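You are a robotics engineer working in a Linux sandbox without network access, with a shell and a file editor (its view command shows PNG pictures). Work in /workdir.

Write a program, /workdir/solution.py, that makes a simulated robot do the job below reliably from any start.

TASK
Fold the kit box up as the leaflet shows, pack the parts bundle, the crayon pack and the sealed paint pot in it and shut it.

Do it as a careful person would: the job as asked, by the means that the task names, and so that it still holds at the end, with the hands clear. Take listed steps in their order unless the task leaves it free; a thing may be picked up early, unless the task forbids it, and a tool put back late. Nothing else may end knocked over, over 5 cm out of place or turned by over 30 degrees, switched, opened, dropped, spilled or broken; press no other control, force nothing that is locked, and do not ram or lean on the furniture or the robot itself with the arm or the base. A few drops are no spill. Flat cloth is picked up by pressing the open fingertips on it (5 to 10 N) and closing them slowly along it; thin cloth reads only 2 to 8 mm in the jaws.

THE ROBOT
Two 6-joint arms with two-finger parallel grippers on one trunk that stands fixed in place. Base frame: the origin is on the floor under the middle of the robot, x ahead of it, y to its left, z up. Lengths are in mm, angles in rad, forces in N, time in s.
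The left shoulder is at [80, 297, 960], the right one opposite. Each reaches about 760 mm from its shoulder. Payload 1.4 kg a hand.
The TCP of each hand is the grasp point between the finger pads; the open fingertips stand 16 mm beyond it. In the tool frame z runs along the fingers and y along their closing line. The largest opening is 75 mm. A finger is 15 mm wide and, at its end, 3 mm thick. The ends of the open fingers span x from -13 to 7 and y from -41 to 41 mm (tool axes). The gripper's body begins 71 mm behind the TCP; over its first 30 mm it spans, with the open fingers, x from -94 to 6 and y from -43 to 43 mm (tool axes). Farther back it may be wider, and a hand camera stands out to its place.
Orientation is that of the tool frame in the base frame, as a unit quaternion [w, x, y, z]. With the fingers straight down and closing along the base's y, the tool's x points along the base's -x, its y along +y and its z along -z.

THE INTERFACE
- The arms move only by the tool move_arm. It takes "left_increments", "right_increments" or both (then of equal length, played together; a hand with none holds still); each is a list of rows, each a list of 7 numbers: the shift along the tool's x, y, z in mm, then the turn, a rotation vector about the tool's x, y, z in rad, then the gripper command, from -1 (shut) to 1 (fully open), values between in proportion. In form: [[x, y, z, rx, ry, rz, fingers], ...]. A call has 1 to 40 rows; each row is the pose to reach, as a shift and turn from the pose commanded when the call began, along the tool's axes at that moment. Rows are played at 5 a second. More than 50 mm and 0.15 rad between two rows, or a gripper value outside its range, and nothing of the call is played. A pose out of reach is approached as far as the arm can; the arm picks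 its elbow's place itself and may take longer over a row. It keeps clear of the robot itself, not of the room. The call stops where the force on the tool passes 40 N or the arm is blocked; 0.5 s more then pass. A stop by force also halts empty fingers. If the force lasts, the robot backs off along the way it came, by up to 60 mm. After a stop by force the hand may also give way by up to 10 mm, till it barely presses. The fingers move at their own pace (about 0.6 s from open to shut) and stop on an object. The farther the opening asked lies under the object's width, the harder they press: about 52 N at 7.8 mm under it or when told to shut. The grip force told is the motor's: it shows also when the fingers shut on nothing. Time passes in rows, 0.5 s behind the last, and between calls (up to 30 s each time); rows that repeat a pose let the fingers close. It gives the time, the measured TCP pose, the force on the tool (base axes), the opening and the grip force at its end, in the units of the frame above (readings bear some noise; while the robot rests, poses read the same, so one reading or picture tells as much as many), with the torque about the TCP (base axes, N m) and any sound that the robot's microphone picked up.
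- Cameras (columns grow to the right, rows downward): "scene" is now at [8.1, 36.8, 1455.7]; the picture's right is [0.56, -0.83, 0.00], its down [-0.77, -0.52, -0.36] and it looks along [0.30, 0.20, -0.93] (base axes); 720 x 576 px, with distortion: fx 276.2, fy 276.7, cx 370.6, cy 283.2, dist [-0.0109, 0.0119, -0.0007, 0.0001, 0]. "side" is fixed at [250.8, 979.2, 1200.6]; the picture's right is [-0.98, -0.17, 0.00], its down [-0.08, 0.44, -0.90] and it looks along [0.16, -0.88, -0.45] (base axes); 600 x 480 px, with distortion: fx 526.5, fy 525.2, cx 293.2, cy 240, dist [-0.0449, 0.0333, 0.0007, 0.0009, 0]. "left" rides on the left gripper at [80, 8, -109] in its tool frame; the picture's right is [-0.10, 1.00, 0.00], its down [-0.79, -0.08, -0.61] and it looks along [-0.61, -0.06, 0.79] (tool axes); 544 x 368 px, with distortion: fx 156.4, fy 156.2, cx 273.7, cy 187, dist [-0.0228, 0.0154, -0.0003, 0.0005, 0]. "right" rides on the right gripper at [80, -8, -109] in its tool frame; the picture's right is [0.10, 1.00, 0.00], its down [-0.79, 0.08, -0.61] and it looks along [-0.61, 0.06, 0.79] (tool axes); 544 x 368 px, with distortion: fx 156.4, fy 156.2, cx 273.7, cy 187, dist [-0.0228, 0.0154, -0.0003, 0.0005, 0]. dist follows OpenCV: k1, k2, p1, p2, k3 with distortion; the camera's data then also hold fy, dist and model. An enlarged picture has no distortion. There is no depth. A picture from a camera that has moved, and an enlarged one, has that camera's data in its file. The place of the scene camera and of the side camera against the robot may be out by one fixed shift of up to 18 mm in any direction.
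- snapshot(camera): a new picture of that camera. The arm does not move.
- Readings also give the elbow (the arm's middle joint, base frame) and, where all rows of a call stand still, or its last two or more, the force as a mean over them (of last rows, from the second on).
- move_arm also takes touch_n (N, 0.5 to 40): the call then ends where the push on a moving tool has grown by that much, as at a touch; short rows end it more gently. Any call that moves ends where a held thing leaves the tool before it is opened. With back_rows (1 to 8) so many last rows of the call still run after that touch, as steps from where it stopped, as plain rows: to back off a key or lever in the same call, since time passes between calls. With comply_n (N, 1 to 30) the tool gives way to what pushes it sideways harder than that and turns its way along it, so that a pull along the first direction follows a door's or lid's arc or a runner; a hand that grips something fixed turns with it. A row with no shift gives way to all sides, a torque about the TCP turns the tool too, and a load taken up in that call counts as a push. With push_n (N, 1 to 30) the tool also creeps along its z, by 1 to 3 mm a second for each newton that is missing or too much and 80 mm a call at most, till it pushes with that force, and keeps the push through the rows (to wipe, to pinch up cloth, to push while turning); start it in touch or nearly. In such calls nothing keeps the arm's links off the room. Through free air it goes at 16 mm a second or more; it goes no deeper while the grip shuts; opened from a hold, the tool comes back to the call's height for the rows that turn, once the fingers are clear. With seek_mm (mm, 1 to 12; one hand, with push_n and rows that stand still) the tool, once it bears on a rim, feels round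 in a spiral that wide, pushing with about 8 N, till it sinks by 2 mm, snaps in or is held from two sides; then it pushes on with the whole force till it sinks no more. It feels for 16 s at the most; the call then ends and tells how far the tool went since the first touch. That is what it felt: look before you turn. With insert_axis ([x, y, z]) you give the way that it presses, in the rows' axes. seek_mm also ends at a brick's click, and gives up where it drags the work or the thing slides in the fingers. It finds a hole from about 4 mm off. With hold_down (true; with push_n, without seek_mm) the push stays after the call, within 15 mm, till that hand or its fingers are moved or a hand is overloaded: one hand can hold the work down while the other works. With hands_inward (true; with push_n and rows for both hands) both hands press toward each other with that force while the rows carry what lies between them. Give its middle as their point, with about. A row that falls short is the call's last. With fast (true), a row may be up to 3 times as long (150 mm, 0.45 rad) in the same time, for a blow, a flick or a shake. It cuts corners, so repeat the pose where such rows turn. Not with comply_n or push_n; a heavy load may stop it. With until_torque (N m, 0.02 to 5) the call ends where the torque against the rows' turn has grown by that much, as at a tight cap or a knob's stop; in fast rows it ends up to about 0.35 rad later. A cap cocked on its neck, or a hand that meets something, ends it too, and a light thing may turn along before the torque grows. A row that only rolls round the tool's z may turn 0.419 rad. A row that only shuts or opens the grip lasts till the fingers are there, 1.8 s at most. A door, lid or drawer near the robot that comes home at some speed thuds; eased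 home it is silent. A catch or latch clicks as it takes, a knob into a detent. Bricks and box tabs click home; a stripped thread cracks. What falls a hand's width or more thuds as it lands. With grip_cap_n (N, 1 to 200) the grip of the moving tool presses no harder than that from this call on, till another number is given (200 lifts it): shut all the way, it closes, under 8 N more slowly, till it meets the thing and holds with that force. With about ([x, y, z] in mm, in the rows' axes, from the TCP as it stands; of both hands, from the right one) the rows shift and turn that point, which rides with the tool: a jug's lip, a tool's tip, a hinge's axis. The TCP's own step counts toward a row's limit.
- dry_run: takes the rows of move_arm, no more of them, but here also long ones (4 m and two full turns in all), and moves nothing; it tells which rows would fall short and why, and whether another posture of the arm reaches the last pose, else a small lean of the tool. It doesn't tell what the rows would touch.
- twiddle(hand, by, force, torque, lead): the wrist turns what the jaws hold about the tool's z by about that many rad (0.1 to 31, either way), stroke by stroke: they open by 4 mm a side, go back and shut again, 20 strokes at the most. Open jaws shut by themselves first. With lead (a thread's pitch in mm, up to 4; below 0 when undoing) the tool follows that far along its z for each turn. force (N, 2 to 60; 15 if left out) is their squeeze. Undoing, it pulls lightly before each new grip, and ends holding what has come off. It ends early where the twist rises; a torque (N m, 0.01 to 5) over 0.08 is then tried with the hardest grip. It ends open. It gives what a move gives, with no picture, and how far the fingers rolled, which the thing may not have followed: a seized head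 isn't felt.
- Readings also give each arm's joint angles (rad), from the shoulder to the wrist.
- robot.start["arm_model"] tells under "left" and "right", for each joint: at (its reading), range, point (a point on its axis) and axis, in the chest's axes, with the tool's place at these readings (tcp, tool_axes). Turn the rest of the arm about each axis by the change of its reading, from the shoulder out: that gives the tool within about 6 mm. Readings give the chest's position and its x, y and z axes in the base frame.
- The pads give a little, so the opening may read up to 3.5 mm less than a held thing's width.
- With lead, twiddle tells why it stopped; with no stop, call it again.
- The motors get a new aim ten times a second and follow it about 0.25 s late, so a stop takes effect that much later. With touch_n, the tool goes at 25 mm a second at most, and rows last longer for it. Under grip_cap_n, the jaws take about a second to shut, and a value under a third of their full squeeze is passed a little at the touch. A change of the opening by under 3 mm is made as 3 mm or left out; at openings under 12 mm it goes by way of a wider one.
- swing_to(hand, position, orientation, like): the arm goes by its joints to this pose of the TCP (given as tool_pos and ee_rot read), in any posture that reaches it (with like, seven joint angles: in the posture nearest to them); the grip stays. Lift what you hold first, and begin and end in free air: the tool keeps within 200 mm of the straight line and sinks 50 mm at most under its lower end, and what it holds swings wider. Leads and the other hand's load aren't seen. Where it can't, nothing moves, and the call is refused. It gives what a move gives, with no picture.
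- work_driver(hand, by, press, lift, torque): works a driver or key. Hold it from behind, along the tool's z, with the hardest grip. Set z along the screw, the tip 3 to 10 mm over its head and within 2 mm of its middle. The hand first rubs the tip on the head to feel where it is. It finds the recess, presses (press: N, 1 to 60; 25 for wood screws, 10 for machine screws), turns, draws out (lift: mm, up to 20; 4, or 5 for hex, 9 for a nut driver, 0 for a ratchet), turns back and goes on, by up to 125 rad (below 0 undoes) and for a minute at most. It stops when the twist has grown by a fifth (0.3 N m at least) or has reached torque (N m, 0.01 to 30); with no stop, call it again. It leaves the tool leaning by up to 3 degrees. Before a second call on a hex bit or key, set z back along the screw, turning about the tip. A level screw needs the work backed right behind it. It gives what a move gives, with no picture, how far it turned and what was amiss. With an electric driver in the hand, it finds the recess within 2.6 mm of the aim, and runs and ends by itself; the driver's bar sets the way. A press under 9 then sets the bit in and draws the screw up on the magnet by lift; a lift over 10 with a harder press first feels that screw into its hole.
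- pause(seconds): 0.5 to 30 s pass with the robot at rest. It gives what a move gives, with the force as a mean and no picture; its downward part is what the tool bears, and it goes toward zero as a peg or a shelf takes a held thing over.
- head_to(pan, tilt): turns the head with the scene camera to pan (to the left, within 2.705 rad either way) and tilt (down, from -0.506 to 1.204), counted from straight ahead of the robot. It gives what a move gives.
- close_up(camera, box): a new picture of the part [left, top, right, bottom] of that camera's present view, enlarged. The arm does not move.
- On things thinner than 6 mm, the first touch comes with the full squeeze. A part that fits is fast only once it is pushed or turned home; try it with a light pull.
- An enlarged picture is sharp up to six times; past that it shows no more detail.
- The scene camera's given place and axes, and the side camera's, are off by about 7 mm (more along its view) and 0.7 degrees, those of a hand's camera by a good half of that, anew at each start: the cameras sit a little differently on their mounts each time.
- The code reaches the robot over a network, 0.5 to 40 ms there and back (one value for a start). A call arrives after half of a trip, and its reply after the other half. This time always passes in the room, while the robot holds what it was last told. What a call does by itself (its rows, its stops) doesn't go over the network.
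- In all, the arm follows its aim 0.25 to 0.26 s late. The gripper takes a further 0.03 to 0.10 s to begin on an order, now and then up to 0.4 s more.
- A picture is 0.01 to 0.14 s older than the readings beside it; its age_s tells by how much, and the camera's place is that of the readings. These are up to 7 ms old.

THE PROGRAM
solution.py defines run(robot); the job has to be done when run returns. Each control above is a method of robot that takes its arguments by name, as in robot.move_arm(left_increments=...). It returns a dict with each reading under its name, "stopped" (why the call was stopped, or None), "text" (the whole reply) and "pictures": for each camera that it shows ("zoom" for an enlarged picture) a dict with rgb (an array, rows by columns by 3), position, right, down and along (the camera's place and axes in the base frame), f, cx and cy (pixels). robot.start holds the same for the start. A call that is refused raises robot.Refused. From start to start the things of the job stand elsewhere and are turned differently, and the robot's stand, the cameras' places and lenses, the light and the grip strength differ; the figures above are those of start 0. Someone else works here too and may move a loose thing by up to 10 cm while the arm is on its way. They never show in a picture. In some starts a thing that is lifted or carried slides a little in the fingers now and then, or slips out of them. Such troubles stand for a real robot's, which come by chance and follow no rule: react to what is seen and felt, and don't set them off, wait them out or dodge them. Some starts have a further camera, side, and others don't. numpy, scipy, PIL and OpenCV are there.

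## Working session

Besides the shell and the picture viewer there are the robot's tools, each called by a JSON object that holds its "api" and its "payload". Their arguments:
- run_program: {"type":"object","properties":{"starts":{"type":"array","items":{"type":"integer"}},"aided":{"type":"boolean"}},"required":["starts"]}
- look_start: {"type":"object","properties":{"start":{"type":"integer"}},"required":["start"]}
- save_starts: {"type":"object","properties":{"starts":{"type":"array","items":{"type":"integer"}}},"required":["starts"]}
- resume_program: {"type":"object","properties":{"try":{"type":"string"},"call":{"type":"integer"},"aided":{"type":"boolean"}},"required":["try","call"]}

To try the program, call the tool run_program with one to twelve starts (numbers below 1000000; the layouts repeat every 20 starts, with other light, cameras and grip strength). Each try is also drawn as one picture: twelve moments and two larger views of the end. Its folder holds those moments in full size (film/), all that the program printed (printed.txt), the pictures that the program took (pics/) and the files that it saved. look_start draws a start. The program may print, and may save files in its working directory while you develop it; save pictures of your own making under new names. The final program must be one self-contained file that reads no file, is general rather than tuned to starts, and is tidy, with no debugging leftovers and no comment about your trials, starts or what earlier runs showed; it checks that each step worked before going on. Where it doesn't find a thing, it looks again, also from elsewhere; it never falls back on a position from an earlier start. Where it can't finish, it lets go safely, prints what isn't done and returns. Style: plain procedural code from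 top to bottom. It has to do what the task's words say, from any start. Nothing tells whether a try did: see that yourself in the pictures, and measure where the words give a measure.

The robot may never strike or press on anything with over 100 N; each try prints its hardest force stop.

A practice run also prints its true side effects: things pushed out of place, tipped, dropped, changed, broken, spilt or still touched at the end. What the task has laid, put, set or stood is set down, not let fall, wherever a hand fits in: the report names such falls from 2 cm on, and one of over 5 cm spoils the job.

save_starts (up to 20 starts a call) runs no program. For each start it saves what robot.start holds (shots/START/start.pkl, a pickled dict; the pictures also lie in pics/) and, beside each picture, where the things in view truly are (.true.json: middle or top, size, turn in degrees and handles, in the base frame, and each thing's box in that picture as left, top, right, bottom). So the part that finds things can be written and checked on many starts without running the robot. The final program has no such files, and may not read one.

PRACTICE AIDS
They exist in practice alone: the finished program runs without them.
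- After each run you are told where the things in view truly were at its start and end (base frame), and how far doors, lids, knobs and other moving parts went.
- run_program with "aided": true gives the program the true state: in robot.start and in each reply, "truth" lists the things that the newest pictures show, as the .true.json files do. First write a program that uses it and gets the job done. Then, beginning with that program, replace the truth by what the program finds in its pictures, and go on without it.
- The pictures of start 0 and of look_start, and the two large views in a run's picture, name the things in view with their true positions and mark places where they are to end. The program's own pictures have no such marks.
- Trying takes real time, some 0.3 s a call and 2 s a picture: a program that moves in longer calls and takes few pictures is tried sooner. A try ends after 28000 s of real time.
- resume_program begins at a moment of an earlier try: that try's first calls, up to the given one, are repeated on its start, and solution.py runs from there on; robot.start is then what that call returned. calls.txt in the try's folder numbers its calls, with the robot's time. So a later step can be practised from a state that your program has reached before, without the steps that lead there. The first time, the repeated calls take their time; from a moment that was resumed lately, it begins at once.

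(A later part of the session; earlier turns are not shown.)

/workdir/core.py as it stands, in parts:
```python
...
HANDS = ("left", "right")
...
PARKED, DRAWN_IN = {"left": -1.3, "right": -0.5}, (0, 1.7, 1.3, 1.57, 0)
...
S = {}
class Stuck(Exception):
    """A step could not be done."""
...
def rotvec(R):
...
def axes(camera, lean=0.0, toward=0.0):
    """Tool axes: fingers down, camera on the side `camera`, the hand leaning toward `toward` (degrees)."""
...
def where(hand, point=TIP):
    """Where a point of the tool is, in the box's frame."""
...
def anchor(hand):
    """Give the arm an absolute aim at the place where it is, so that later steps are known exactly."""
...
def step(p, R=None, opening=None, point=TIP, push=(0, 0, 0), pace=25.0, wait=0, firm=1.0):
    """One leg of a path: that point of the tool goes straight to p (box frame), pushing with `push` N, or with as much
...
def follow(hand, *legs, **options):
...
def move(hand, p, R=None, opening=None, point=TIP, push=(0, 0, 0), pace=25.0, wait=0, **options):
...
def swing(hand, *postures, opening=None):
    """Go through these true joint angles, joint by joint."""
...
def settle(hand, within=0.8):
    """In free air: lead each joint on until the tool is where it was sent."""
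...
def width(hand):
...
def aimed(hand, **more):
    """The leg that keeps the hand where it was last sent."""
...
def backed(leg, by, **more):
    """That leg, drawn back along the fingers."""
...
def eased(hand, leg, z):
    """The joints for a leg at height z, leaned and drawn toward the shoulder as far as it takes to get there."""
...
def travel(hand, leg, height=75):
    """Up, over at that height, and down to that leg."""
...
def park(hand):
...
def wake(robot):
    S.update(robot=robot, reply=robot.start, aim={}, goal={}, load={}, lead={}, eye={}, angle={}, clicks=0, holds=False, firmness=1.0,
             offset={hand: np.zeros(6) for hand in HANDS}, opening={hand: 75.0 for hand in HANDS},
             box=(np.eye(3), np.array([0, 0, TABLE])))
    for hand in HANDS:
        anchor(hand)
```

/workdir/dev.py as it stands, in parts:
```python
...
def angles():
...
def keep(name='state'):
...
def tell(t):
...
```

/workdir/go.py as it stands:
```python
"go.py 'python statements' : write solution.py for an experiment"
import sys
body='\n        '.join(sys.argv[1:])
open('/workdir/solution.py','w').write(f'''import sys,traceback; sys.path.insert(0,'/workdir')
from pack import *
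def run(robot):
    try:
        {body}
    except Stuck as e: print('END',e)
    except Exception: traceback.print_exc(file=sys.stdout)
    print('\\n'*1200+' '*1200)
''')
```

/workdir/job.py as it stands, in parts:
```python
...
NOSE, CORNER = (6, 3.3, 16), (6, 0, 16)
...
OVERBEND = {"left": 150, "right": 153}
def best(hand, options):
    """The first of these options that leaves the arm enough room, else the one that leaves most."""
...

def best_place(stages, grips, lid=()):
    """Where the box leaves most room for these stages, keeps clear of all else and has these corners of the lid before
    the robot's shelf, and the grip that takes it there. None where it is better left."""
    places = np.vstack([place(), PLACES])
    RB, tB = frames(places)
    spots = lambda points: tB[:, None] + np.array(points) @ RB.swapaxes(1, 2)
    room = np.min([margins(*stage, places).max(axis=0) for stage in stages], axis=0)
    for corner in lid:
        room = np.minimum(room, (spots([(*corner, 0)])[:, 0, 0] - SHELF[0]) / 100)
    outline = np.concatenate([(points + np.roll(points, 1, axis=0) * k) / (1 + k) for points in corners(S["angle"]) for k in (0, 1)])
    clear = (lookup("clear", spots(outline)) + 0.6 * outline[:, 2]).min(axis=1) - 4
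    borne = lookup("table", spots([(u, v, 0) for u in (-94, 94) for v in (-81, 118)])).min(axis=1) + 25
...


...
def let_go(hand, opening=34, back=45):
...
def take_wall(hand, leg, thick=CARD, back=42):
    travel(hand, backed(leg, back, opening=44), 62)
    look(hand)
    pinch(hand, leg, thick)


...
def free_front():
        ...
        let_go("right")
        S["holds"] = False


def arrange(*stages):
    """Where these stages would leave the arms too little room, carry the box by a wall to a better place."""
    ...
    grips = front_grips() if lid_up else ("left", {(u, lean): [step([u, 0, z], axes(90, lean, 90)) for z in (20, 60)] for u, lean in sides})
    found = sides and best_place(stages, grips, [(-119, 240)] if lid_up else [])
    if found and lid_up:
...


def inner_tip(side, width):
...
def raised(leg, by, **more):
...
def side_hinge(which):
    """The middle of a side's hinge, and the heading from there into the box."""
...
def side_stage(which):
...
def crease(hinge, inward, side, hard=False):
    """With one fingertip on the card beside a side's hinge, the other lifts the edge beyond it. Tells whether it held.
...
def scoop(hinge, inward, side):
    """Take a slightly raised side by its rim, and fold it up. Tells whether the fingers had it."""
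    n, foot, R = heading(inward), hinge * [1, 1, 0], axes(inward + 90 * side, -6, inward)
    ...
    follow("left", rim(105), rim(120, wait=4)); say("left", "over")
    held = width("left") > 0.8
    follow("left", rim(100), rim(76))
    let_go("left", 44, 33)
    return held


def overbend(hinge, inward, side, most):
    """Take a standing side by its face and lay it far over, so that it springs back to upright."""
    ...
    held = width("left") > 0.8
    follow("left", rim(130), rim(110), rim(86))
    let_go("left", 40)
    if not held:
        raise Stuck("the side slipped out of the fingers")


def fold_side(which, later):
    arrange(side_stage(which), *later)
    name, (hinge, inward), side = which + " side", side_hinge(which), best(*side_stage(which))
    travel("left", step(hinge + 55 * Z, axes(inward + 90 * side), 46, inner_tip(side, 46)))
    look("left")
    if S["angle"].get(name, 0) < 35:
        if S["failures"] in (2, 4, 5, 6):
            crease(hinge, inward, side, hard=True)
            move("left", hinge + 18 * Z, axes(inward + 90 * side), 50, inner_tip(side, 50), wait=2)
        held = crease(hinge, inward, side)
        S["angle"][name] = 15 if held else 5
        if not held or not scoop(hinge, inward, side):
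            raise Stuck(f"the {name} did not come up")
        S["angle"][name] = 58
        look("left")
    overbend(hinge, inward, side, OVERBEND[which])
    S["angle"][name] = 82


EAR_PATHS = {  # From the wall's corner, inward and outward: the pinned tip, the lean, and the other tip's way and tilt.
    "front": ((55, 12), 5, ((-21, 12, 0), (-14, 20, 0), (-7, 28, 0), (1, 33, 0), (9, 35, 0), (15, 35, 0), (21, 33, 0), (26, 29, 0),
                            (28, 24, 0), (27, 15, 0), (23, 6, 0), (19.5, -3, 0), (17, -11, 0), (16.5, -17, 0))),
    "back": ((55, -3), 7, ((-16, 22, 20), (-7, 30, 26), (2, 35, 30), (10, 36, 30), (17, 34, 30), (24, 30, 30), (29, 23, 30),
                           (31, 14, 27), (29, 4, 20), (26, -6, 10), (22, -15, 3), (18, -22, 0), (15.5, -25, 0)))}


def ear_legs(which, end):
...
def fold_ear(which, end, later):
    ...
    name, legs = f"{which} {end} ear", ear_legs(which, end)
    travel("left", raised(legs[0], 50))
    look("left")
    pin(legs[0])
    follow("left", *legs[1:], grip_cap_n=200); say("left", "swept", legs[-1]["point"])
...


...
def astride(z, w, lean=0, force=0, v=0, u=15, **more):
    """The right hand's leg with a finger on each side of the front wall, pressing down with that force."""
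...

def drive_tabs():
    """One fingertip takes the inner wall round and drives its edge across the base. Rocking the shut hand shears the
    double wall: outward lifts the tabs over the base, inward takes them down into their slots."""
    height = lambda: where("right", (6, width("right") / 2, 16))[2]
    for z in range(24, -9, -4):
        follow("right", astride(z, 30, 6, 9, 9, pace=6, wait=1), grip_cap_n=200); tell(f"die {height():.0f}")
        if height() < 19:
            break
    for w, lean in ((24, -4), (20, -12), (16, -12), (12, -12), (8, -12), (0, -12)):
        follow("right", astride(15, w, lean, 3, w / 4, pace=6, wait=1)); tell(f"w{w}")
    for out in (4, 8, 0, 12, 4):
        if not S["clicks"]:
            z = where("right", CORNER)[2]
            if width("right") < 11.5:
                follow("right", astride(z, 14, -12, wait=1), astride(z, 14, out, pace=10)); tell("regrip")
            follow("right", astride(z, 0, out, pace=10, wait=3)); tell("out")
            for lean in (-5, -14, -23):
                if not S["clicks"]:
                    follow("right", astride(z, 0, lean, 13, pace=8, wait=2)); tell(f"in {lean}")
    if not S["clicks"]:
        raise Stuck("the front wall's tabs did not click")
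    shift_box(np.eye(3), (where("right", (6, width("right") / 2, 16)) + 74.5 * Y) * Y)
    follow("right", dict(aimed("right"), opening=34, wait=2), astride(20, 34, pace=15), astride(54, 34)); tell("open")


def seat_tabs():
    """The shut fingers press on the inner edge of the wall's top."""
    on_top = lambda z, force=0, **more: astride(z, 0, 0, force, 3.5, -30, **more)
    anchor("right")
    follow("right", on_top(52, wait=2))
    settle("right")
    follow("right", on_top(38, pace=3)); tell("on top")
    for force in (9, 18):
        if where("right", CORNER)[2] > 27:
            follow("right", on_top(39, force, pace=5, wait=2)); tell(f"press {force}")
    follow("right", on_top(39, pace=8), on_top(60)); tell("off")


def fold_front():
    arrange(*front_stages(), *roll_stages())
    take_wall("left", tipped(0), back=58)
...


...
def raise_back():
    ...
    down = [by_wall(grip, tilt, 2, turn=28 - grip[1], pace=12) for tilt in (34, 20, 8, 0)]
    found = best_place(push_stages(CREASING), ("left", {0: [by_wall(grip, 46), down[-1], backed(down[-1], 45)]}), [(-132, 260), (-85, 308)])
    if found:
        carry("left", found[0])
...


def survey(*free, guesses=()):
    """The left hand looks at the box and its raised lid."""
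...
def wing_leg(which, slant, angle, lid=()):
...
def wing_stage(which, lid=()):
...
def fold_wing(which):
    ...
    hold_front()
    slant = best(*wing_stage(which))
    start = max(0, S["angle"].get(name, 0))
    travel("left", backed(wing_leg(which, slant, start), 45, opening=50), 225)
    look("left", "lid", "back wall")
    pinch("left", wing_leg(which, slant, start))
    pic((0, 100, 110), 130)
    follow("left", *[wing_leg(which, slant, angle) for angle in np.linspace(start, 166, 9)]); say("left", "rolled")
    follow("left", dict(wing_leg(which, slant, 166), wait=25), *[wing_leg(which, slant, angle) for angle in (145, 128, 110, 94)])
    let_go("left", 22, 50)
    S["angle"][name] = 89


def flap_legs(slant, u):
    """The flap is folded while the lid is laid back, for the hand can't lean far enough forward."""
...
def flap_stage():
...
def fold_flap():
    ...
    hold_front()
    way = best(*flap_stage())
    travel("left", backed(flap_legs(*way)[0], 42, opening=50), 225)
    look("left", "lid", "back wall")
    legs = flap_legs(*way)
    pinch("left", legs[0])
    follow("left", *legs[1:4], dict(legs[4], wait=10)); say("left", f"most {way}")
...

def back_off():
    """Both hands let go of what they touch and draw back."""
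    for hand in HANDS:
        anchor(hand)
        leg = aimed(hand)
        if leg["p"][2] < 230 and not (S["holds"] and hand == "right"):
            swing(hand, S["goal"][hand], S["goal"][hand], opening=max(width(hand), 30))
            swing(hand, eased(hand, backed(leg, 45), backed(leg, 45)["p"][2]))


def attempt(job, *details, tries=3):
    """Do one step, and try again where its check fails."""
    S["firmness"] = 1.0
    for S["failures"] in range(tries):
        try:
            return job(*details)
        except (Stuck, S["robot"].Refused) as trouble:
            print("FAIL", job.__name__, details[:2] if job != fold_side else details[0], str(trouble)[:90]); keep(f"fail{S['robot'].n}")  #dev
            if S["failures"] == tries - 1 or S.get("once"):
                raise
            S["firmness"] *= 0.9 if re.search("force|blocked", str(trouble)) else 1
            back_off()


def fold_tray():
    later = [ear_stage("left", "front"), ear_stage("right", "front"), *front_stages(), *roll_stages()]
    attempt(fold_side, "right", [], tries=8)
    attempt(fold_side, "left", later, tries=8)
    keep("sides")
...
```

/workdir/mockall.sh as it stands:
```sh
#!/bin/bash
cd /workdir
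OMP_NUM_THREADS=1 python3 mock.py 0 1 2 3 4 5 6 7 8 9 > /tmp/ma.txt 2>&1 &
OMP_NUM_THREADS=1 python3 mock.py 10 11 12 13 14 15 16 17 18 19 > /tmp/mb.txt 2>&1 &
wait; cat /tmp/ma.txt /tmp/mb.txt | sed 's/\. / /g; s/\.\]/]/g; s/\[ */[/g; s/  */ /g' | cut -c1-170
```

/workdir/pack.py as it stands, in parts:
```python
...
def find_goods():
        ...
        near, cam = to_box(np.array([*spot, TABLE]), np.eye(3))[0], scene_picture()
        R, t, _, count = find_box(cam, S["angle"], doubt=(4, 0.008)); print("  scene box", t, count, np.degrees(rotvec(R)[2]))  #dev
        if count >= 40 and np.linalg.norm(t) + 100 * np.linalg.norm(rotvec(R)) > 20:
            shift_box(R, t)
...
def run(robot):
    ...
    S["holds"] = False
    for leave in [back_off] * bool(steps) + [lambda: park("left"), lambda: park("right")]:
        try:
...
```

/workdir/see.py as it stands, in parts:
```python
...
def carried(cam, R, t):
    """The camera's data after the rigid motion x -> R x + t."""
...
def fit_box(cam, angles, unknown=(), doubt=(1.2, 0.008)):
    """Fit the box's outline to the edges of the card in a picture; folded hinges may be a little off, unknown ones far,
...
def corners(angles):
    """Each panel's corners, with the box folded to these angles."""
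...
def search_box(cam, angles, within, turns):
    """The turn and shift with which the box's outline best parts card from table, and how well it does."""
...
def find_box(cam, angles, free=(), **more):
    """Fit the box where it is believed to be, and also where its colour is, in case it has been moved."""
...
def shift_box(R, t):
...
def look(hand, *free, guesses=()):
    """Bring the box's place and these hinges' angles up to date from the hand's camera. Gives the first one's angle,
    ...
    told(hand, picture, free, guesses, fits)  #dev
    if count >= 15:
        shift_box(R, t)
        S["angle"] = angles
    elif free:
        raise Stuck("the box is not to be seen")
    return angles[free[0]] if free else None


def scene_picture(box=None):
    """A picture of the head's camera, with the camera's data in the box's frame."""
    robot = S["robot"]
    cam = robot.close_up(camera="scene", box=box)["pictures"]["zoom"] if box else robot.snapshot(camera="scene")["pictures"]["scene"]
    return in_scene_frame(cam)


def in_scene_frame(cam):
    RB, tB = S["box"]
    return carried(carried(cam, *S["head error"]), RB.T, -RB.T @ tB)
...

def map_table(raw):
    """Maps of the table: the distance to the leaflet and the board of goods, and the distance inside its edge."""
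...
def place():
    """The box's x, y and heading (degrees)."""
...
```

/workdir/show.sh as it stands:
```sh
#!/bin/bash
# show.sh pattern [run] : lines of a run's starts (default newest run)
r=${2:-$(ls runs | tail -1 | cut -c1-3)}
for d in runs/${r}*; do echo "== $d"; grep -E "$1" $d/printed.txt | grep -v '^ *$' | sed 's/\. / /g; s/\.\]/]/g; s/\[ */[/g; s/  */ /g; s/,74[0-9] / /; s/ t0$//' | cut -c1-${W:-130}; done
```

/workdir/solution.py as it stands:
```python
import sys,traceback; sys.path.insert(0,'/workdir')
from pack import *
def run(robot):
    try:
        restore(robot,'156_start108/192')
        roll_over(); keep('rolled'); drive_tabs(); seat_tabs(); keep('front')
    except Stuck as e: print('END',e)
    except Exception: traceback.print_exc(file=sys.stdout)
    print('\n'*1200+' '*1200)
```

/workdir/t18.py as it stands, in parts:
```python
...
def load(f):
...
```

```bash
cd /workdir && ./show.sh '^(held|tab|KEEP|END|Trace|.*Error)|SOUND|  !'
```

```text
== runs/157_start108
held [13.6 -54.9 34.3] r [18.4 -74.5 29.5] lean [-34 -19] F [-2 -3 12] w33.0 RS=90 LFE=104 WT=88
KEEP rolled call 210 t 387.9 LS=92 RS=92 LFE=103 RFE=102 FW=91 WT=94 IW=10 LBE=-9 RBE=-16 box 412,182 39
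tab die 30 g0 w30.0 [13.9 -72.7 28.3] Fz12 [91.3, 94.1, 12.3] v-38.4 drop-21.67
tab die 29 g0 w30.0 [13.4 -71.8 27.2] Fz14 [91.3, 94.3, 12.5] v-38.4 drop-21.40
tab die 29 g0 w30.0 [13.8 -71.7 27.3] Fz14 [91.2, 94.4, 13.4] v-38.7 drop-20.86
tab die 29 g0 w30.0 [14.1 -71.8 27.4] Fz17 [91.2, 94.6, 14.7] v-39.0 drop-19.92
tab die 27 g0 w30.0 [13.5 -72 25.7] Fz16 [91.2, 94.9, 16.0] v-39.4 drop-18.93
tab die 12 g1 w30.4 [16.7 -69.4 10.7] Fz8 [91.0, 99.0, 38.0] v-49.2 drop-5.10
 ! stopped in row 4 (right hand): the held thing left the tool; the commanded []
tab w24 g5 w24.8 [7.1 -73.4 5.7] Fz2 [88.8, 88.0, 67.1] v-59.1 drop-1.16
tab w20 g18 w22.1 [12.6 -69.3 16.2] Fz4 [90.8, 82.7, 76.9] v-61.8 drop-0.04
tab w16 g12 w17.2 [15.1 -70.3 16.1] Fz4 [90.8, 72.0, 96.1] v-67.4 drop0.01
tab w12 g13 w13.2 [15.3 -70.4 15.9] Fz4 [90.8, 68.4, 106.1] v-71.7 drop0.04
tab w8 g18 w10.2 [15.9 -71.4 14.4] Fz2 [90.7, 70.4, 109.7] v-75.2 drop0.28
tab w0 g59 w8.9 [16.6 -72 19 ] Fz2 [90.7, 69.6, 110.6] v-75.3 drop0.19
tab regrip g3 w14.2 [13.9 -79.4 19.2] Fz-3 [88.9, 71.8, 99.9] v-69.8 drop-0.06
tab out g59 w8.2 [13.4 -79.7 19.6] Fz-1 [89.9, 70.9, 109.3] v-75.3 drop0.23
tab in -5 g59 w8.6 [1.9 -78.8 3.4] Fz11 [90.7, 72.3, 108.0] v-75.3 drop0.49
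tab in -14 g59 w9.6 [8.1 -70.7 4.8] Fz10 [90.7, 75.8, 104.7] v-75.3 drop0.89
 SOUND ['heard: click, click']
tab in -23 g59 w11.2 [10.1 -60.1 9.1] Fz15 [90.8, 79.9, 100.9] v-75.4 drop1.37
tab open g0 w34.0 [15.7 -79.5 54.5] Fz-3 [89.3, 78.9, 99.8] v-74.1 drop1.09
tab on top g44 w0.0 [-31.4 -76.5 37.2] Fz1 [89.3, 78.9, 99.8] v-74.1 drop1.09
tab press 9 g44 w0.0 [-59.2 -81.2 3.7] Fz2 [89.3, 78.9, 99.8] v-74.1 drop1.09
tab off g44 w0.0 [-28.2 -74.5 64.2] Fz-1 [89.3, 78.9, 99.8] v-74.1 drop1.09
KEEP front call 236 t 424.5 LS=88 RS=88 LFE=89 RFE=89 FW=89 WT=79 IW=100 LBE=-9 RBE=-16 box 404,183 39
```

```bash
cd /workdir && python3 - <<'E'
s=open('job.py').read()
a=s.index('def drive_tabs'); b=s.index('def fold_front')
s=s[:a]+'''def drive_tabs():
    """The closing jaws take the inner wall round and drive its edge across the base. Rocking the shut hand shears the
    double wall: outward lifts the tabs over the base, inward takes them down into their slots."""
    for force in (6, 9, 12):
        follow("right", astride(16, 33, 6, force, 14, pace=8, wait=1), grip_cap_n=200); tell("astride")
        follow("right", *[astride(16, w, w - 27, force, w / 2 - 2, pace=6, wait=1) for w in (29, 25, 21)]); tell("round")
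        if where("right", CORNER)[2] < 22:
            break
    for w in (16, 12, 8, 0):
        follow("right", astride(15, w, -12, 3, w / 4, pace=6, wait=1)); tell(f"w{w}")
    for out in (4, 8, 0, 12, 4):
        if not S["clicks"]:
            z = where("right", CORNER)[2]
            if width("right") < 11.5:
                follow("right", astride(z, 14, -12, wait=1), astride(z, 14, out, pace=10)); tell("regrip")
            follow("right", astride(z, 0, out, pace=10, wait=3)); tell("out")
            for lean in (-5, -14, -23):
                if not S["clicks"]:
                    follow("right", astride(z + 4, 0, lean, 11, pace=8, wait=2)); tell(f"in {lean}")
    if not S["clicks"]:
        raise Stuck("the front wall's tabs did not click")


def seat_tabs():
    """A pinch tells where the wall is; then the shut fingers press on the inner edge of its top."""
    on_top = lambda z, force=0, **more: astride(z, 0, 0, force, 3.5, -30, **more)
    follow("right", dict(aimed("right"), opening=24, wait=2), astride(24, 24, pace=12))
    anchor("right")
    follow("right", astride(24, 0, wait=4)); tell("found")
    shift_box(np.eye(3), (where("right", CORNER) + 79 * Y) * Y)
    follow("right", astride(24, 30, wait=2), astride(54, 30), on_top(52, wait=2))
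    settle("right")
    follow("right", on_top(38, pace=3)); tell("on top")
    for force in (9, 18):
        if where("right", CORNER)[2] > 27:
            follow("right", on_top(39, force, pace=5, wait=2)); tell(f"press {force}")
    follow("right", on_top(39, pace=8), on_top(60)); tell("off")


'''+s[b:]
open('job.py','w').write(s)
E
python3 go.py "restore(robot,'157_start108/210')" "drive_tabs(); seat_tabs(); keep('front')"
```

```text
(no output)
```

{"api": "resume_program", "payload": {"try": "157_start108", "call": 210, "aided": true}}

```text
start 108: the program ran to its end; ended at 432 s after 28 calls; force stops 0; side effects: none; picture: runs/158_start108/film.png
truly, at the start (base frame, mm): kit box middle [393.0, 165.0, 741.0], turned 44.0 degrees; parts bundle middle [636.0, -227.0, 755.0], turned -166.0 degrees; kit box inside top [392.0, 167.0, 743.0], turned 44.0 degrees; crayon pack middle [617.0, -149.0, 755.0], turned -166.0 degrees; sealed paint pot middle [598.0, -71.0, 759.0], turned -166.0 degrees; kit box left back ear middle [243.0, 160.0, 741.0], turned to 0.0 degrees (shut 90.0, open 0.0); kit box left side middle [312.0, 88.0, 741.0], turned to 0.0 degrees (shut 90.0, open 0.0); kit box left lid wing middle [182.0, 237.0, 741.0], turned to 0.0 degrees (shut 90.0, open 0.0); kit box back wall middle [324.0, 238.0, 741.0], turned to -0.0 degrees (shut 90.0, open 0.0); kit box left front ear middle [382.0, 15.0, 741.0], turned to 0.0 degrees (shut 90.0, open 0.0); kit box lid middle [258.0, 307.0, 741.0], turned to 0.0 degrees (shut 90.0, open 0.0); kit box front wall middle [462.0, 93.0, 741.0], turned to -0.0 degrees (shut 90.0, open 0.0); kit box wall top middle [477.0, 77.0, 741.0], turned to 0.0 degrees (shut 90.0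, open 0.0); kit box inner wall middle [492.0, 62.0, 741.0], turned to 0.0 degrees (shut 90.0, open 0.0); kit box right back ear middle [405.0, 315.0, 741.0], turned to 0.0 degrees (shut 90.0, open 0.0); kit box right side middle [474.0, 243.0, 741.0], turned to 0.0 degrees (shut 90.0, open 0.0)
truly, at the end (base frame, mm): kit box middle [413.0, 187.0, 742.0], turned 38.0 degrees; parts bundle middle [636.0, -227.0, 755.0], turned -166.0 degrees; kit box inside top [412.0, 189.0, 743.0], turned 38.0 degrees; crayon pack middle [617.0, -149.0, 755.0], turned -166.0 degrees; sealed paint pot middle [598.0, -71.0, 759.0], turned -166.0 degrees; kit box wall top middle [462.0, 125.0, 779.0], turned to 82.8 degrees (shut 90.0, open 0.0); kit box inner wall middle [459.0, 128.0, 761.0], turned to 96.0 degrees (shut 90.0, open 0.0); kit box left front ear middle [405.0, 81.0, 761.0], turned to 89.4 degrees (shut 90.0, open 0.0); kit box front wall middle [464.0, 123.0, 760.0], turned to 89.2 degrees (shut 90.0, open 0.0); kit box left side middle [339.0, 129.0, 760.0], turned to 88.2 degrees (shut 90.0, open 0.0); kit box right front ear middle [518.0, 170.0, 761.0], turned to 89.4 degrees (shut 90.0, open 0.0); kit box right side middle [487.0, 246.0, 760.0], turned to 88.2 degrees (shut 90.0, open 0.0); kit box left back ear middle [275.0, 204.0, 760.0], turned to -9.2 degrees (shut 90.0, open 0.0); kit box back wall middle [351.0, 266.0, 742.0], turned to -0.0 degrees (shut 90.0, open 0.0); kit box right back ear middle [431.0, 327.0, 760.0], turned to -15.5 degrees (shut 90.0, open 0.0); kit box lid middle [292.0, 341.0, 741.0], turned to 0.0 degrees (shut 90.0, open 0.0)
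truly, parts that move: kit box left back ear turns from 90 (shut) to 0 (open) degrees: 0 at the start, -9.3 to 0 on the way, -9.2 at the end; kit box left side turns from 90 (shut) to 0 (open) degrees: 0 at the start, 0 to 92.1 on the way, 88.2 at the end; kit box left lid wing turns from 90 (shut) to 0 (open) degrees: 0 at the start, 0 to 0.1 on the way, 0.1 at the end; kit box back wall turns from 90 (shut) to 0 (open) degrees: -0 at the start, -2.2 to 4.9 on the way, -0 at the end; kit box left front ear turns from 90 (shut) to 0 (open) degrees: 0 at the start, 0 to 107.6 on the way, 89.4 at the end; kit box lid turns from 90 (shut) to 0 (open) degrees: 0 at the start, -0.2 to 0 on the way, 0 at the end; kit box front wall turns from 90 (shut) to 0 (open) degrees: -0 at the start, -0 to 91.7 on the way, 89.2 at the end; kit box wall top turns from 90 (shut) to 0 (open) degrees: 0 at the start, 0 to 98.7 on the way, 82.8 at the end
P front call 238 t 432.4 LS=88 RS=88 LFE=89 RFE=89 FW=89 WT=83 IW=96 LBE=-9 RBE=-16 box 413,187 38
```

```bash
cd /workdir && ./show.sh '^(held|tab|KEEP|END|Trace|.*Error)|SOUND|  !' ; python3 v.py 154_start109 296
```

```text
== runs/158_start108
tab astride g0 w33.0 [14.1 -66.2 24.8] Fz11 [91.2, 93.1, 16.6] v-39.1 drop-19.86
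 ! stopped in row 12 (right hand): the held thing left the tool; the commanded []
tab round g6 w21.1 [18.7 -69.8 24.4] Fz8 [90.8, 98.7, 41.1] v-50.6 drop-4.10
tab astride g2 w33.3 [3.2 -71.5 0.5] Fz3 [88.3, 97.5, 39.5] v-49.6 drop-6.74
tab round g24 w23.8 [2.1 -70.5 0.9] Fz8 [90.7, 90.6, 65.0] v-59.3 drop-0.03
tab w16 g15 w18.2 [7.6 -70.5 11 ] Fz4 [90.8, 72.4, 94.9] v-66.9 drop-0.03
 ! stopped in row 2 (right hand): the held thing left the tool; the commanded []
tab w12 g6 w12.9 [13.1 -72.2 13.4] Fz4 [90.6, 68.9, 107.6] v-72.9 drop0.11
tab w8 g25 w10.2 [13.1 -72.2 13.4] Fz4 [90.7, 70.1, 110.0] v-75.2 drop0.24
tab w0 g49 w9.2 [14.1 -70.2 17.6] Fz2 [90.7, 69.3, 110.9] v-75.3 drop0.16
tab regrip g2 w14.5 [13.5 -80.4 16.4] Fz-2 [88.8, 71.4, 99.5] v-69.3 drop-0.19
tab out g56 w8.2 [13 -80.1 16.4] Fz-2 [89.9, 71.6, 108.7] v-75.3 drop0.31
tab in -5 g57 w8.6 [2.9 -78.5 4.2] Fz8 [90.7, 73.0, 107.4] v-75.3 drop0.57
tab in -14 g59 w9.2 [7.6 -69.3 9 ] Fz10 [90.7, 75.4, 105.2] v-75.4 drop0.84
 SOUND ['heard: click, click']
tab in -23 g59 w10.9 [11.4 -67.4 16.6] Fz15 [90.8, 79.2, 101.5] v-75.4 drop1.29
tab found g59 w8.6 [14.2 -78.2 24.4] Fz1 [89.5, 78.7, 101.8] v-75.3 drop1.06
tab on top g45 w0.0 [-28.7 -75.2 40.8] Fz3 [89.3, 78.7, 100.0] v-74.1 drop1.06
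tab press 9 g45 w0.0 [-30.2 -75.5 39 ] Fz8 [89.3, 78.7, 100.0] v-74.1 drop1.06
tab press 18 g45 w0.0 [-32.5 -76.3 35.5] Fz18 [89.3, 82.7, 96.1] v-74.1 drop1.52
tab off g45 w0.0 [-30.6 -75.9 61.3] Fz-2 [89.2, 82.8, 96.0] v-74.1 drop1.53
KEEP front call 238 t 432.4 LS=88 RS=88 LFE=89 RFE=89 FW=89 WT=83 IW=96 LBE=-9 RBE=-16 box 413,187 38
296 [(4, array([  7., -10.,   0.]), {'lid': 20, 'back wall': 45})] {'lid': 26, 'back wall': 47}
```

View /workdir/pics/m.png

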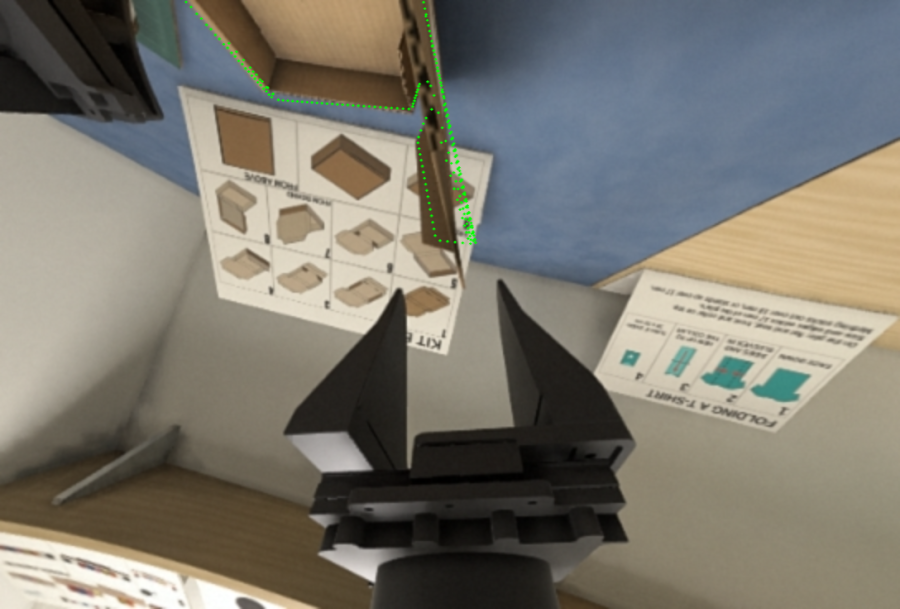

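```bash
cd /workdir && cat > t20.py <<'E'
from dev import *
from multiprocessing import Pool
def one(f):
    L=pickle.load(open(f,'rb')); tr=L['true']
    if L['hand']!='left' or abs(tr.get('left front ear',0))>40 or L['free']: return
    cam=L['cam']; name='right side' if cam['position'][0]>0 else 'left side'
    if tr.get(name,0)<3 : return
    S['box']=L['box']; t0=time.time()
    R,t,ang,n=find_box(cam,L['prior'],(name,)); fits=[(R,t,ang,n)]
    for g in (10,45,75):
        R1,t1,a1,n1=fit_box(carried(cam,R.T,-R.T@t),{**L['prior'],name:g},(name,)); fits.append((R@R1,t+R@t1,a1,n1-3))
    b=max(fits,key=lambda f:f[3])
    return '%s %s prior %d true %.0f est %.0f  %s t %s old %d'%(f[5:17]+f[-8:-4],name[0],L['prior'].get(name,0),tr[name],b[2][name],[(round(x[2][name]),x[3]) for x in fits],b[1][:2].round(),L['fits'][0][3])
if __name__=='__main__':
    fs=sorted(glob.glob('runs/15[04]*/look*.pkl'))
    for r in Pool(2).map(one,fs):
        if r: print(r)
E
OMP_NUM_THREADS=1 python3 t20.py | cut -c1-130; nproc
```

```text
150_start100k057 r prior 5 true 5 est 7  [(7, 90), (7, 87), (16, 82), (82, 41)] t [-0.  1.] old 90
150_start100k073 r prior 58 true 62 est 63  [(63, 95), (10, 47), (64, 91), (64, 90)] t [ 4. -2.] old 92
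150_start100k081 r prior 82 true 86 est 45  [(92, 35), (10, 40), (45, 42), (87, 32)] t [3. 3.] old 56
150_start100k106 l prior 5 true 7 est 12  [(12, 68), (12, 66), (23, 59), (86, 26)] t [-2. -0.] old 64
150_start100k123 l prior 58 true 62 est 63  [(63, 77), (10, 29), (63, 74), (63, 74)] t [-3. -4.] old 76
150_start100k131 l prior 82 true 84 est 81  [(81, 40), (10, 16), (79, 36), (80, 36)] t [ 3. -3.] old 42
150_start101k098 r prior 58 true 61 est 63  [(63, 97), (10, 47), (62, 95), (63, 95)] t [ 2. -1.] old 99
150_start101k106 r prior 82 true 85 est 85  [(85, 60), (10, 39), (64, 49), (86, 54)] t [3. 2.] old 58
150_start101k132 l prior 58 true 62 est 62  [(62, 66), (61, 64), (64, 62), (64, 62)] t [-1. -0.] old 66
150_start101k140 l prior 82 true 84 est 85  [(85, 42), (10, 18), (84, 40), (85, 39)] t [1. 1.] old 37
150_start102k059 r prior 58 true 62 est 63  [(63, 95), (10, 47), (63, 92), (63, 92)] t [ 0. -3.] old 95
150_start102k067 r prior 82 true 86 est 88  [(88, 58), (11, 43), (45, 43), (92, 58)] t [2. 1.] old 59
150_start102k095 l prior 58 true 62 est 62  [(62, 78), (10, 28), (61, 73), (62, 75)] t [-2. -1.] old 74
150_start102k103 l prior 82 true 85 est 86  [(86, 45), (10, 20), (46, 22), (86, 42)] t [1. 2.] old 38
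150_start103k102 r prior 58 true 58 est 59  [(59, 81), (10, 33), (59, 80), (59, 79)] t [-0.  2.] old 81
150_start103k110 r prior 82 true 86 est 91  [(91, 54), (10, 32), (38, 34), (88, 49)] t [5. 2.] old 44
150_start103k147 l prior 15 true 18 est 20  [(20, 76), (19, 74), (21, 73), (75, 22)] t [13.  0.] old 77
150_start103k169 l prior 58 true 58 est 59  [(59, 85), (-49, 73), (59, 83), (60, 82)] t [-2. -2.] old 86
150_start103k177 l prior 82 true 84 est 85  [(85, 47), (10, 20), (84, 45), (85, 46)] t [ 1. -2.] old 41
150_start104k056 r prior 5 true 7 est 5  [(5, 81), (6, 78), (14, 72), (81, 25)] t [-1.  1.] old 81
150_start104k073 r prior 5 true 7 est 6  [(6, 86), (6, 83), (15, 76), (82, 27)] t [-1. -0.] old 86
150_start104k103 r prior 58 true 62 est 53  [(53, 71), (53, 68), (56, 71), (57, 70)] t [-3. -1.] old 73
150_start104k111 r prior 82 true 86 est 86  [(86, 47), (14, 31), (45, 32), (89, 40)] t [ -0. -13.] old 56
150_start104k136 l prior 58 true 61 est 63  [(63, 79), (10, 31), (62, 75), (63, 75)] t [-2. -1.] old 80
150_start104k144 l prior 82 true 85 est 87  [(87, 48), (10, 23), (50, 24), (87, 44)] t [-1. -1.] old 43
150_start105k062 r prior 58 true 62 est 62  [(62, 83), (10, 36), (61, 82), (63, 80)] t [ 3. -1.] old 82
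150_start105k070 r prior 82 true 86 est 89  [(89, 56), (10, 38), (49, 38), (89, 48)] t [ 3. -2.] old 44
150_start105k098 l prior 58 true 62 est 60  [(60, 44), (20, 16), (62, 42), (63, 39)] t [-1. -2.] old 43
150_start105k106 l prior 82 true 84 est 85  [(84, 36), (10, 18), (82, 34), (85, 37)] t [-0. -1.] old 37
154_start106k057 r prior 5 true 4 est 5  [(5, 90), (4, 87), (14, 81), (82, 35)] t [ 2. -0.] old 90
154_start106k077 r prior 58 true 61 est 63  [(63, 91), (10, 42), (63, 87), (64, 87)] t [ 3. -2.] old 89
154_start106k085 r prior 82 true 87 est 87  [(87, 52), (10, 37), (45, 40), (88, 50)] t [4. 2.] old 50
154_start106k110 l prior 5 true 6 est 10  [(10, 72), (11, 69), (17, 64), (86, 28)] t [-1. -0.] old 71
154_start106k132 l prior 58 true 62 est 63  [(63, 79), (10, 29), (62, 79), (63, 76)] t [-0. -2.] old 78
154_start106k140 l prior 82 true 84 est 86  [(86, 45), (10, 24), (45, 24), (86, 43)] t [-1.  1.] old 39
154_start107k056 r prior 5 true 5 est 4  [(4, 83), (5, 83), (12, 79), (82, 33)] t [ 2. -1.] old 83
154_start107k076 r prior 58 true 49 est 49  [(49, 79), (49, 75), (50, 76), (51, 76)] t [-7.  2.] old 72
154_start107k090 r prior 55 true 19 est 24  [(24, 25), (19, 24), (24, 23), (78, -11)] t [-60.  14.] old 11
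154_start107k100 r prior 55 true 19 est 23  [(23, 37), (21, 37), (22, 35), (73, -2)] t [-60.  14.] old 14
154_start107k110 r prior 55 true 19 est 22  [(24, 33), (21, 31), (22, 34), (75, -5)] t [-62.  14.] old 2
154_start107k120 r prior 55 true 19 est 24  [(28, 14), (21, 24), (24, 27), (75, -9)] t [-60.  14.] old 3
154_start107k130 r prior 55 true 19 est 22  [(22, 30), (22, 26), (23, 29), (73, -7)] t [-61.  14.] old 10
154_start107k140 r prior 55 true 19 est 26  [(26, 34), (21, 31), (23, 32), (78, -7)] t [-59.  14.] old 1
154_start108k062 r prior 58 true 61 est 62  [(62, 97), (10, 46), (61, 94), (62, 93)] t [ 2. -0.] old 96
154_start108k070 r prior 82 true 87 est 88  [(88, 65), (10, 36), (48, 39), (92, 58)] t [ 6. -2.] old 54
154_start108k093 l prior 5 true 7 est 6  [(6, 78), (7, 74), (19, 67), (87, 32)] t [ 2. -1.] old 78
154_start108k109 l prior 5 true 10 est 10  [(10, 75), (10, 71), (20, 65), (86, 29)] t [4. 1.] old 75
154_start108k137 l prior 58 true 53 est 52  [(52, 77), (52, 75), (52, 74), (54, 75)] t [ 3. -2.] old 77
154_start108k145 r prior 87 true 86 est 86  [(86, 59), (10, 38), (63, 43), (84, 56)] t [-2.  2.] old 58
154_start108k153 l prior 83 true 84 est 86  [(86, 48), (10, 24), (50, 24), (86, 45)] t [ 1. -5.] old 48
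154_start109k059 r prior 5 true 7 est 7  [(7, 90), (7, 87), (15, 81), (82, 32)] t [2. 1.] old 90
154_start109k079 r prior 58 true 61 est 60  [(60, 88), (10, 42), (60, 84), (61, 86)] t [-0. -1.] old 85
154_start109k087 r prior 82 true 85 est 88  [(88, 58), (10, 36), (66, 45), (89, 54)] t [2. 2.] old 61
154_start109k114 l prior 58 true 62 est 62  [(63, 55), (10, 10), (62, 57), (63, 52)] t [-2. -5.] old 60
154_start109k122 l prior 82 true 85 est 86  [(86, 41), (10, 11), (45, 9), (85, 37)] t [ 1. -1.] old 41
154_start109k129 l prior 83 true 85 est 86  [(86, 41), (10, 17), (45, 18), (86, 38)] t [-2. -2.] old 39
2
```

```bash
cd /workdir && python3 - <<'E'
s=open('see.py').read()
s=s.replace('''    if count >= 15:
        shift_box(R, t)
        S["angle"] = angles
    elif free:
        raise Stuck("the box is not to be seen")
    return angles[free[0]] if free else None
''','''    if count >= 15:
        shift_box(R, t)
        S["angle"] = angles
    elif free or not S["failures"]:
        raise Stuck("the box is not to be seen")
    return angles[free[0]] if free else None


def approach(hand, leg, height, *free, guesses=()):
    """Travel to that leg and look at the box, which may have been moved meanwhile."""
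    travel(hand, leg, height)
    before = place()
    angle = look(hand, *free, guesses=guesses)
    if np.linalg.norm((place() - before) * [1, 1, 2]) > 30:
        raise Stuck("the box has moved")
    return angle
''')
s=s.replace('''def map_table(raw):''','''def find_again():
    """With both arms parked, the head's camera finds the box near its last place."""
    for hand in HANDS:
        park(hand)
    S["reply"] = S["robot"].head_to(pan=0.15, tilt=1.05)
    cam = scene_picture()
    R0, t0, _ = search_box(cam, S["angle"], 200, range(-60, 61, 4))
    R, t, _, count = fit_box(carried(cam, R0.T, -R0.T @ t0), S["angle"], doubt=(4, 0.008)); print("  again", t0 + R0 @ t, count, np.degrees(rotvec(R0 @ R)[2]))  #dev
    if count >= 20:
        shift_box(R0 @ R, t0 + R0 @ t)


def map_table(raw):''')
s=s.replace('''doubt=(4, 0.008)); print("  again", t0 + R0 @ t, count, np.degrees(rotvec(R0 @ R)[2]))  #dev''','''doubt=(4, 0.008))
    print("  again", t0 + R0 @ t, count, np.degrees(rotvec(R0 @ R)[2]))  #dev''')
open('see.py','w').write(s)

s=open('job.py').read()
s=s.replace('def best_place(stages, grips, lid=()):','def best_place(stages, grips, angles, lid=()):')
s=s.replace('''"""Where the box leaves most room for these stages, keeps clear of all else and has these corners of the lid before
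    the robot's shelf, and the grip that takes it there. None where it is better left."""''','''"""Where the box leaves most room for these stages, keeps clear of all else with its hinges at these angles and has these
    corners of the lid before the robot's shelf, and the grip that takes it there. None where it is better left."""''')
s=s.replace('for points in corners(S["angle"]) for k in (0, 1)])\n    clear','for points in corners(angles) for k in (0, 1)])\n    clear')
s=s.replace('best_place(stages, grips, [(-119, 240)] if lid_up else [])','best_place(stages, grips, S["angle"], [(-119, 240)] if lid_up else [])')
s=s.replace('''backed(down[-1], 45)]}), [(-132, 260), (-85, 308)])''','''backed(down[-1], 45)]}),
                       {**S["angle"], "back wall": 0, "lid": 0}, [(-132, 260), (-85, 308)])''')
s=s.replace('''    travel(hand, backed(leg, back, opening=44), 62)
    look(hand)
''','''    approach(hand, backed(leg, back, opening=44), 62)
''')
a=s.index('def fold_side'); b=s.index('EAR_PATHS')
s=s[:a]+'''def fold_side(which, later):
    arrange(side_stage(which), *later)
    name, (hinge, inward), side = which + " side", side_hinge(which), best(*side_stage(which))
    angle = approach("left", step(hinge + 55 * Z, axes(inward + 90 * side), 46, inner_tip(side, 46)), 75, name, guesses=(8, 50))
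    if angle < 27:
        if S["failures"] in (2, 4, 5, 6):
            crease(hinge, inward, side, hard=True)
            move("left", hinge + 18 * Z, axes(inward + 90 * side), 50, inner_tip(side, 50), wait=2)
        if not crease(hinge, inward, side):
            raise Stuck(f"the {name} did not come off the table")
    for _ in range(3):
        if angle < 55:
            scoop(hinge, inward, side)
            S["angle"][name] = 60
            angle = look("left", name, guesses=(15, 45))
        if angle < 27:
            break
    if angle < 55:
        raise Stuck(f"the {name} did not come up")
    overbend(hinge, inward, side, OVERBEND[which])
    S["angle"][name] = 85
    if look("left", name, guesses=(20, 55)) < 76:
        raise Stuck(f"the {name} does not stay up")


'''+s[b:]
s=s.replace('''"""Take a slightly raised side by its rim, and fold it up. Tells whether the fingers had it."""''','''"""Take a slightly raised side by its rim, and fold it up."""''')
s=s.replace('''    held = width("left") > 0.8
    follow("left", rim(100), rim(76))
    let_go("left", 44, 33)
    return held
''','''    follow("left", rim(100), rim(76))
    let_go("left", 44, 33)
''')
s=s.replace('''    held = width("left") > 0.8
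    follow("left", rim(130), rim(110), rim(86))
    let_go("left", 40)
    if not held:
        raise Stuck("the side slipped out of the fingers")
''','''    follow("left", rim(130), rim(110), rim(86))
    let_go("left", 40)
''')
s=s.replace('''    travel("left", raised(legs[0], 50))
    look("left")
''','''    approach("left", raised(legs[0], 50), 75)
''')
s=s.replace('''    slant = best(*wing_stage(which))
    start = max(0, S["angle"].get(name, 0))
    travel("left", backed(wing_leg(which, slant, start), 45, opening=50), 225)
    look("left", "lid", "back wall")
''','''    start = max(0, survey(name, "lid", "back wall", guesses=(5, 50, 85)) if S["failures"] else 0 * survey("lid", "back wall"))
    slant = best(*wing_stage(which))
    travel("left", backed(wing_leg(which, slant, start), 45, opening=50), 225)
''')
s=s.replace('''    follow("left", dict(wing_leg(which, slant, 166), wait=25), *[wing_leg(which, slant, angle) for angle in (145, 128, 110, 94)])
    let_go("left", 22, 50)
    S["angle"][name] = 89
''','''    follow("left", dict(wing_leg(which, slant, 166), wait=25))
    held = width("left") > 0.8
    follow("left", *[wing_leg(which, slant, angle) for angle in (145, 128, 110, 94)])
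    let_go("left", 22, 50)
    S["angle"][name] = 90
    if not held:
        raise Stuck(f"the {name} slipped out of the fingers")
''')
s=s.replace('''    way = best(*flap_stage())
    travel("left", backed(flap_legs(*way)[0], 42, opening=50), 225)
    look("left", "lid", "back wall")
    legs = flap_legs(*way)
''','''    survey("lid", "back wall", "left wing", "right wing")
    way = best(*flap_stage())
    legs = flap_legs(*way)
    travel("left", backed(legs[0], 42, opening=50), 225)
''')
s=s.replace('''    for force in (9, 18):
        if where("right", CORNER)[2] > 27:
            follow("right", on_top(39, force, pace=5, wait=2)); tell(f"press {force}")
    follow("right", on_top(39, pace=8), on_top(60)); tell("off")''','''    for force, v in ((9, 3.5), (18, 3.5), (0, 3.5), (0, 5.5), (9, 5.5), (19, 5.5)):
        if where("right", CORNER)[2] > 27:
            follow("right", on_top(39 if force else 44, force, v, pace=5, wait=2)); tell(f"press {force}")
    follow("right", on_top(39, 0, 5.5, pace=8), on_top(60)); tell("off")''')
s=s.replace('on_top = lambda z, force=0, **more: astride(z, 0, 0, force, 3.5, -30, **more)','on_top = lambda z, force=0, v=3.5, **more: astride(z, 0, 0, force, v, -30, **more)')
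s=s.replace('''    for force in (6, 9, 12):
        follow("right", astride(16, 33, 6, force, 14, pace=8, wait=1), grip_cap_n=200); tell("astride")
        follow("right", *[astride(16, w, w - 27, force, w / 2 - 2, pace=6, wait=1) for w in (29, 25, 21)]); tell("round")''','''    for wide, force in ((33, 7), (27, 9), (27, 12), (30, 14)):
        follow("right", *[astride(16, w, w - 27, force, w / 2 - 2, pace=6, wait=1) for w in range(wide, 18, -4)], grip_cap_n=200); tell("round")''')
a=s.index('def back_off'); b=s.index('def fold_tray')
s=s[:a]+'''def back_off():
    """Both hands let go of what they touch and draw back."""
    S["holds"] = False
    for hand in HANDS:
        anchor(hand)
        leg = aimed(hand)
        if leg["p"][2] < 230 and np.abs(S["goal"][hand][1:] - DRAWN_IN).max() > 0.15:
            swing(hand, S["goal"][hand], S["goal"][hand], opening=max(width(hand), 30))
            swing(hand, eased(hand, backed(leg, 45), backed(leg, 45)["p"][2]))


def attempt(job, *details, tries=4):
    """Do one step. Where its check fails, find the box anew and try again."""
    S["firmness"] = 1.0
    for S["failures"] in range(tries):
        try:
            if S["failures"]:
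                back_off()
                find_again()
            return job(*details)
        except (Stuck, S["robot"].Refused) as trouble:
            print("FAIL", job.__name__, details[:2] if job != fold_side else details[0], str(trouble)[:90]); keep("fail")  #dev
            if S["failures"] == tries - 1 or S.get("once"):
                raise
            S["firmness"] *= 0.9 if re.search("force|blocked", str(trouble)) else 1


'''+s[b:]
open('job.py','w').write(s)
s=open('pack.py').read()
s=s.replace('''    S["holds"] = False
    for leave''','''    for leave''')
open('pack.py','w').write(s)
s=open('core.py').read()
s=s.replace('clicks=0, holds=False, firmness=1.0,\n            ','clicks=0, holds=False, firmness=1.0,\n             failures=0,')
open('core.py','w').write(s)
E
grep -n "failures=0" core.py; grep -n "def \|look" mock.py | head -40
```

```text
326:             failures=0, offset={hand: np.zeros(6) for hand in HANDS}, opening={hand: 75.0 for hand in HANDS},
6:def fake_reply():
11:def fsend(aims,**o):
16:def flook(hand,*free,guesses=()): return S['angle'].get(free[0],0) if free else None
17:def install():
19:        m.send=fsend; m.look=flook
21:def setup(k):
30:def things(k):
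36:def fake_maps(k,raw):
39:    def col(*a,**kw):
49:        def c(h,t): print('  ',*log[-1][1:],'for',[f.name for f in __import__('traceback').extract_stack() if f.name.startswith(('fold','raise','crease','shut','pack'))][-1]); oc(h,t)
53:        def inbox(n): return np.array([*to_box(np.array([*G[n][:2],740]),np.eye(3))[0][:2],G[n][2]-place()[2]])
54:        def setg(n,x): G[n]=np.array([*to_base(np.array([*x[:2],0]),np.eye(3))[0][:2],x[2]+place()[2]])
56:        def fput(n,x,packed):
```

```bash
cd /workdir && python3 - <<'E'
s=open('job.py').read()
s=s.replace('''    start = max(0, survey(name, "lid", "back wall", guesses=(5, 50, 85)) if S["failures"] else 0 * survey("lid", "back wall"))
    slant = best(*wing_stage(which))
''','''    angle = survey(name, "lid", "back wall", guesses=(5, 50, 85) if S["failures"] else ())
    start, slant = angle if angle > 25 else 0, best(*wing_stage(which))
''')
open('job.py','w').write(s)
s=open('mock.py').read()
s=s.replace("m.send=fsend; m.look=flook","m.send=fsend; m.look=flook; m.find_again=lambda:0")
open('mock.py','w').write(s)
E
sed -n 6,20p mock.py | cut -c1-220; ./mockall.sh | grep -E "==|STUCK|ok |Error|!|FAIL" | tr '\n' ' ' | cut -c1-1500
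```

```text
def fake_reply():
    r=dict(S.get('reply') or {},text='',stopped=None,clock=S.get('rows',0)/5)
    for h in HANDS:
        r[h+'_joint angles']=np.insert(S['goal'][h]-S['offset'][h],2,0); r[h+'_width']=max(S['opening'][h],2.3 if h=='left' else 8.4); r[h+'_wrist_force']=np.zeros(3)
    S['reply']=r
def fsend(aims,**o):
    S['rows']=S.get('rows',0)+max(len(bridged(h,r)) for h,r in aims.items())+2.5
    for h,rows in aims.items():
        if rows: S['aim'][h],S['opening'][h]=rows[-1]
    fake_reply()
def flook(hand,*free,guesses=()): return S['angle'].get(free[0],0) if free else None
def install():
    for m in (core,see,dev,job,packmod):
        m.send=fsend; m.look=flook; m.find_again=lambda:0
        for n in ('anchor','settle','say','pic','keep','tell'): setattr(m,n,lambda *a,**k:None)
== 0 [360 256 23]  drag crayo 64 crayo r 34 parts l 34 paint r 55 ok 648 s == 1 [347 184 37]  paint r 16 crayo r 22 parts r 31 ok 609 s == 2 [422 123 72]  paint r 16 drag crayo 95 crayo r 28 drag parts 164 parts r 31 ok 658 s == 3 [323 158 63]  parts r 28 crayo r 22 paint r 19 ok 609 s == 4 [431 137 54]  drag parts 54 parts r 31 drag crayo 124 crayo r 28 drag paint 64 paint r 49 ok 680 s == 5 [300 151 25]  parts r 34 crayo r 37 paint r 31 ok 630 s == 6 [407 192 53]  parts r 31 crayo l 28 paint r 46 ok 602 s == 7 [380 55 29]  paint r 16 crayo r 34 drag parts 95 parts r 25 ok 617 s == 8 [393 165 44]  crayo r 28 parts r 31 paint r 28 ok 603 s == 9 [341 171 47]  paint r 22 crayo r 28 drag parts 45 parts r 28 ok 615 s == 10 [404 273 20]  paint r 25 crayo l 28 parts l 37 ok 622 s == 11 [336 211 39]  paint r 16 drag crayo 45 crayo r 28 drag parts 125 parts r 28 ok 661 s == 12 [363 231 13]  parts l 31 drag crayo 105 crayo r 28 paint r 55 ok 635 s == 13 [333 202 69]  paint r 34 crayo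 r 34 drag parts 35 parts r 34 ok 632 s == 14 [377 249 68]  parts l 25 drag crayo 114 crayo r 28 paint r 55 ok 643 s == 15 [390 110 19]  drag parts 34 parts r 31 drag crayo 64 crayo r 34 drag paint 35 paint r 49 ok 664 s == 16 [311 93 24]  paint r 22 crayo r 28 parts r 37 ok 612 s == 17 [368 93 31]  paint r 16 crayo r 31 drag parts 64 parts r 31 ok 614 s == 18 [376 122 35]  paint r 16 drag crayo 34 crayo r 25 drag parts 105 parts r 25 ok 641 s == 19 [366 97 21]  paint r 25 crayo r 31 drag parts 34 parts r 
```

```bash
cd /workdir && python3 go.py "import pack as P; P.run(robot)"
```

```text
(no output)
```

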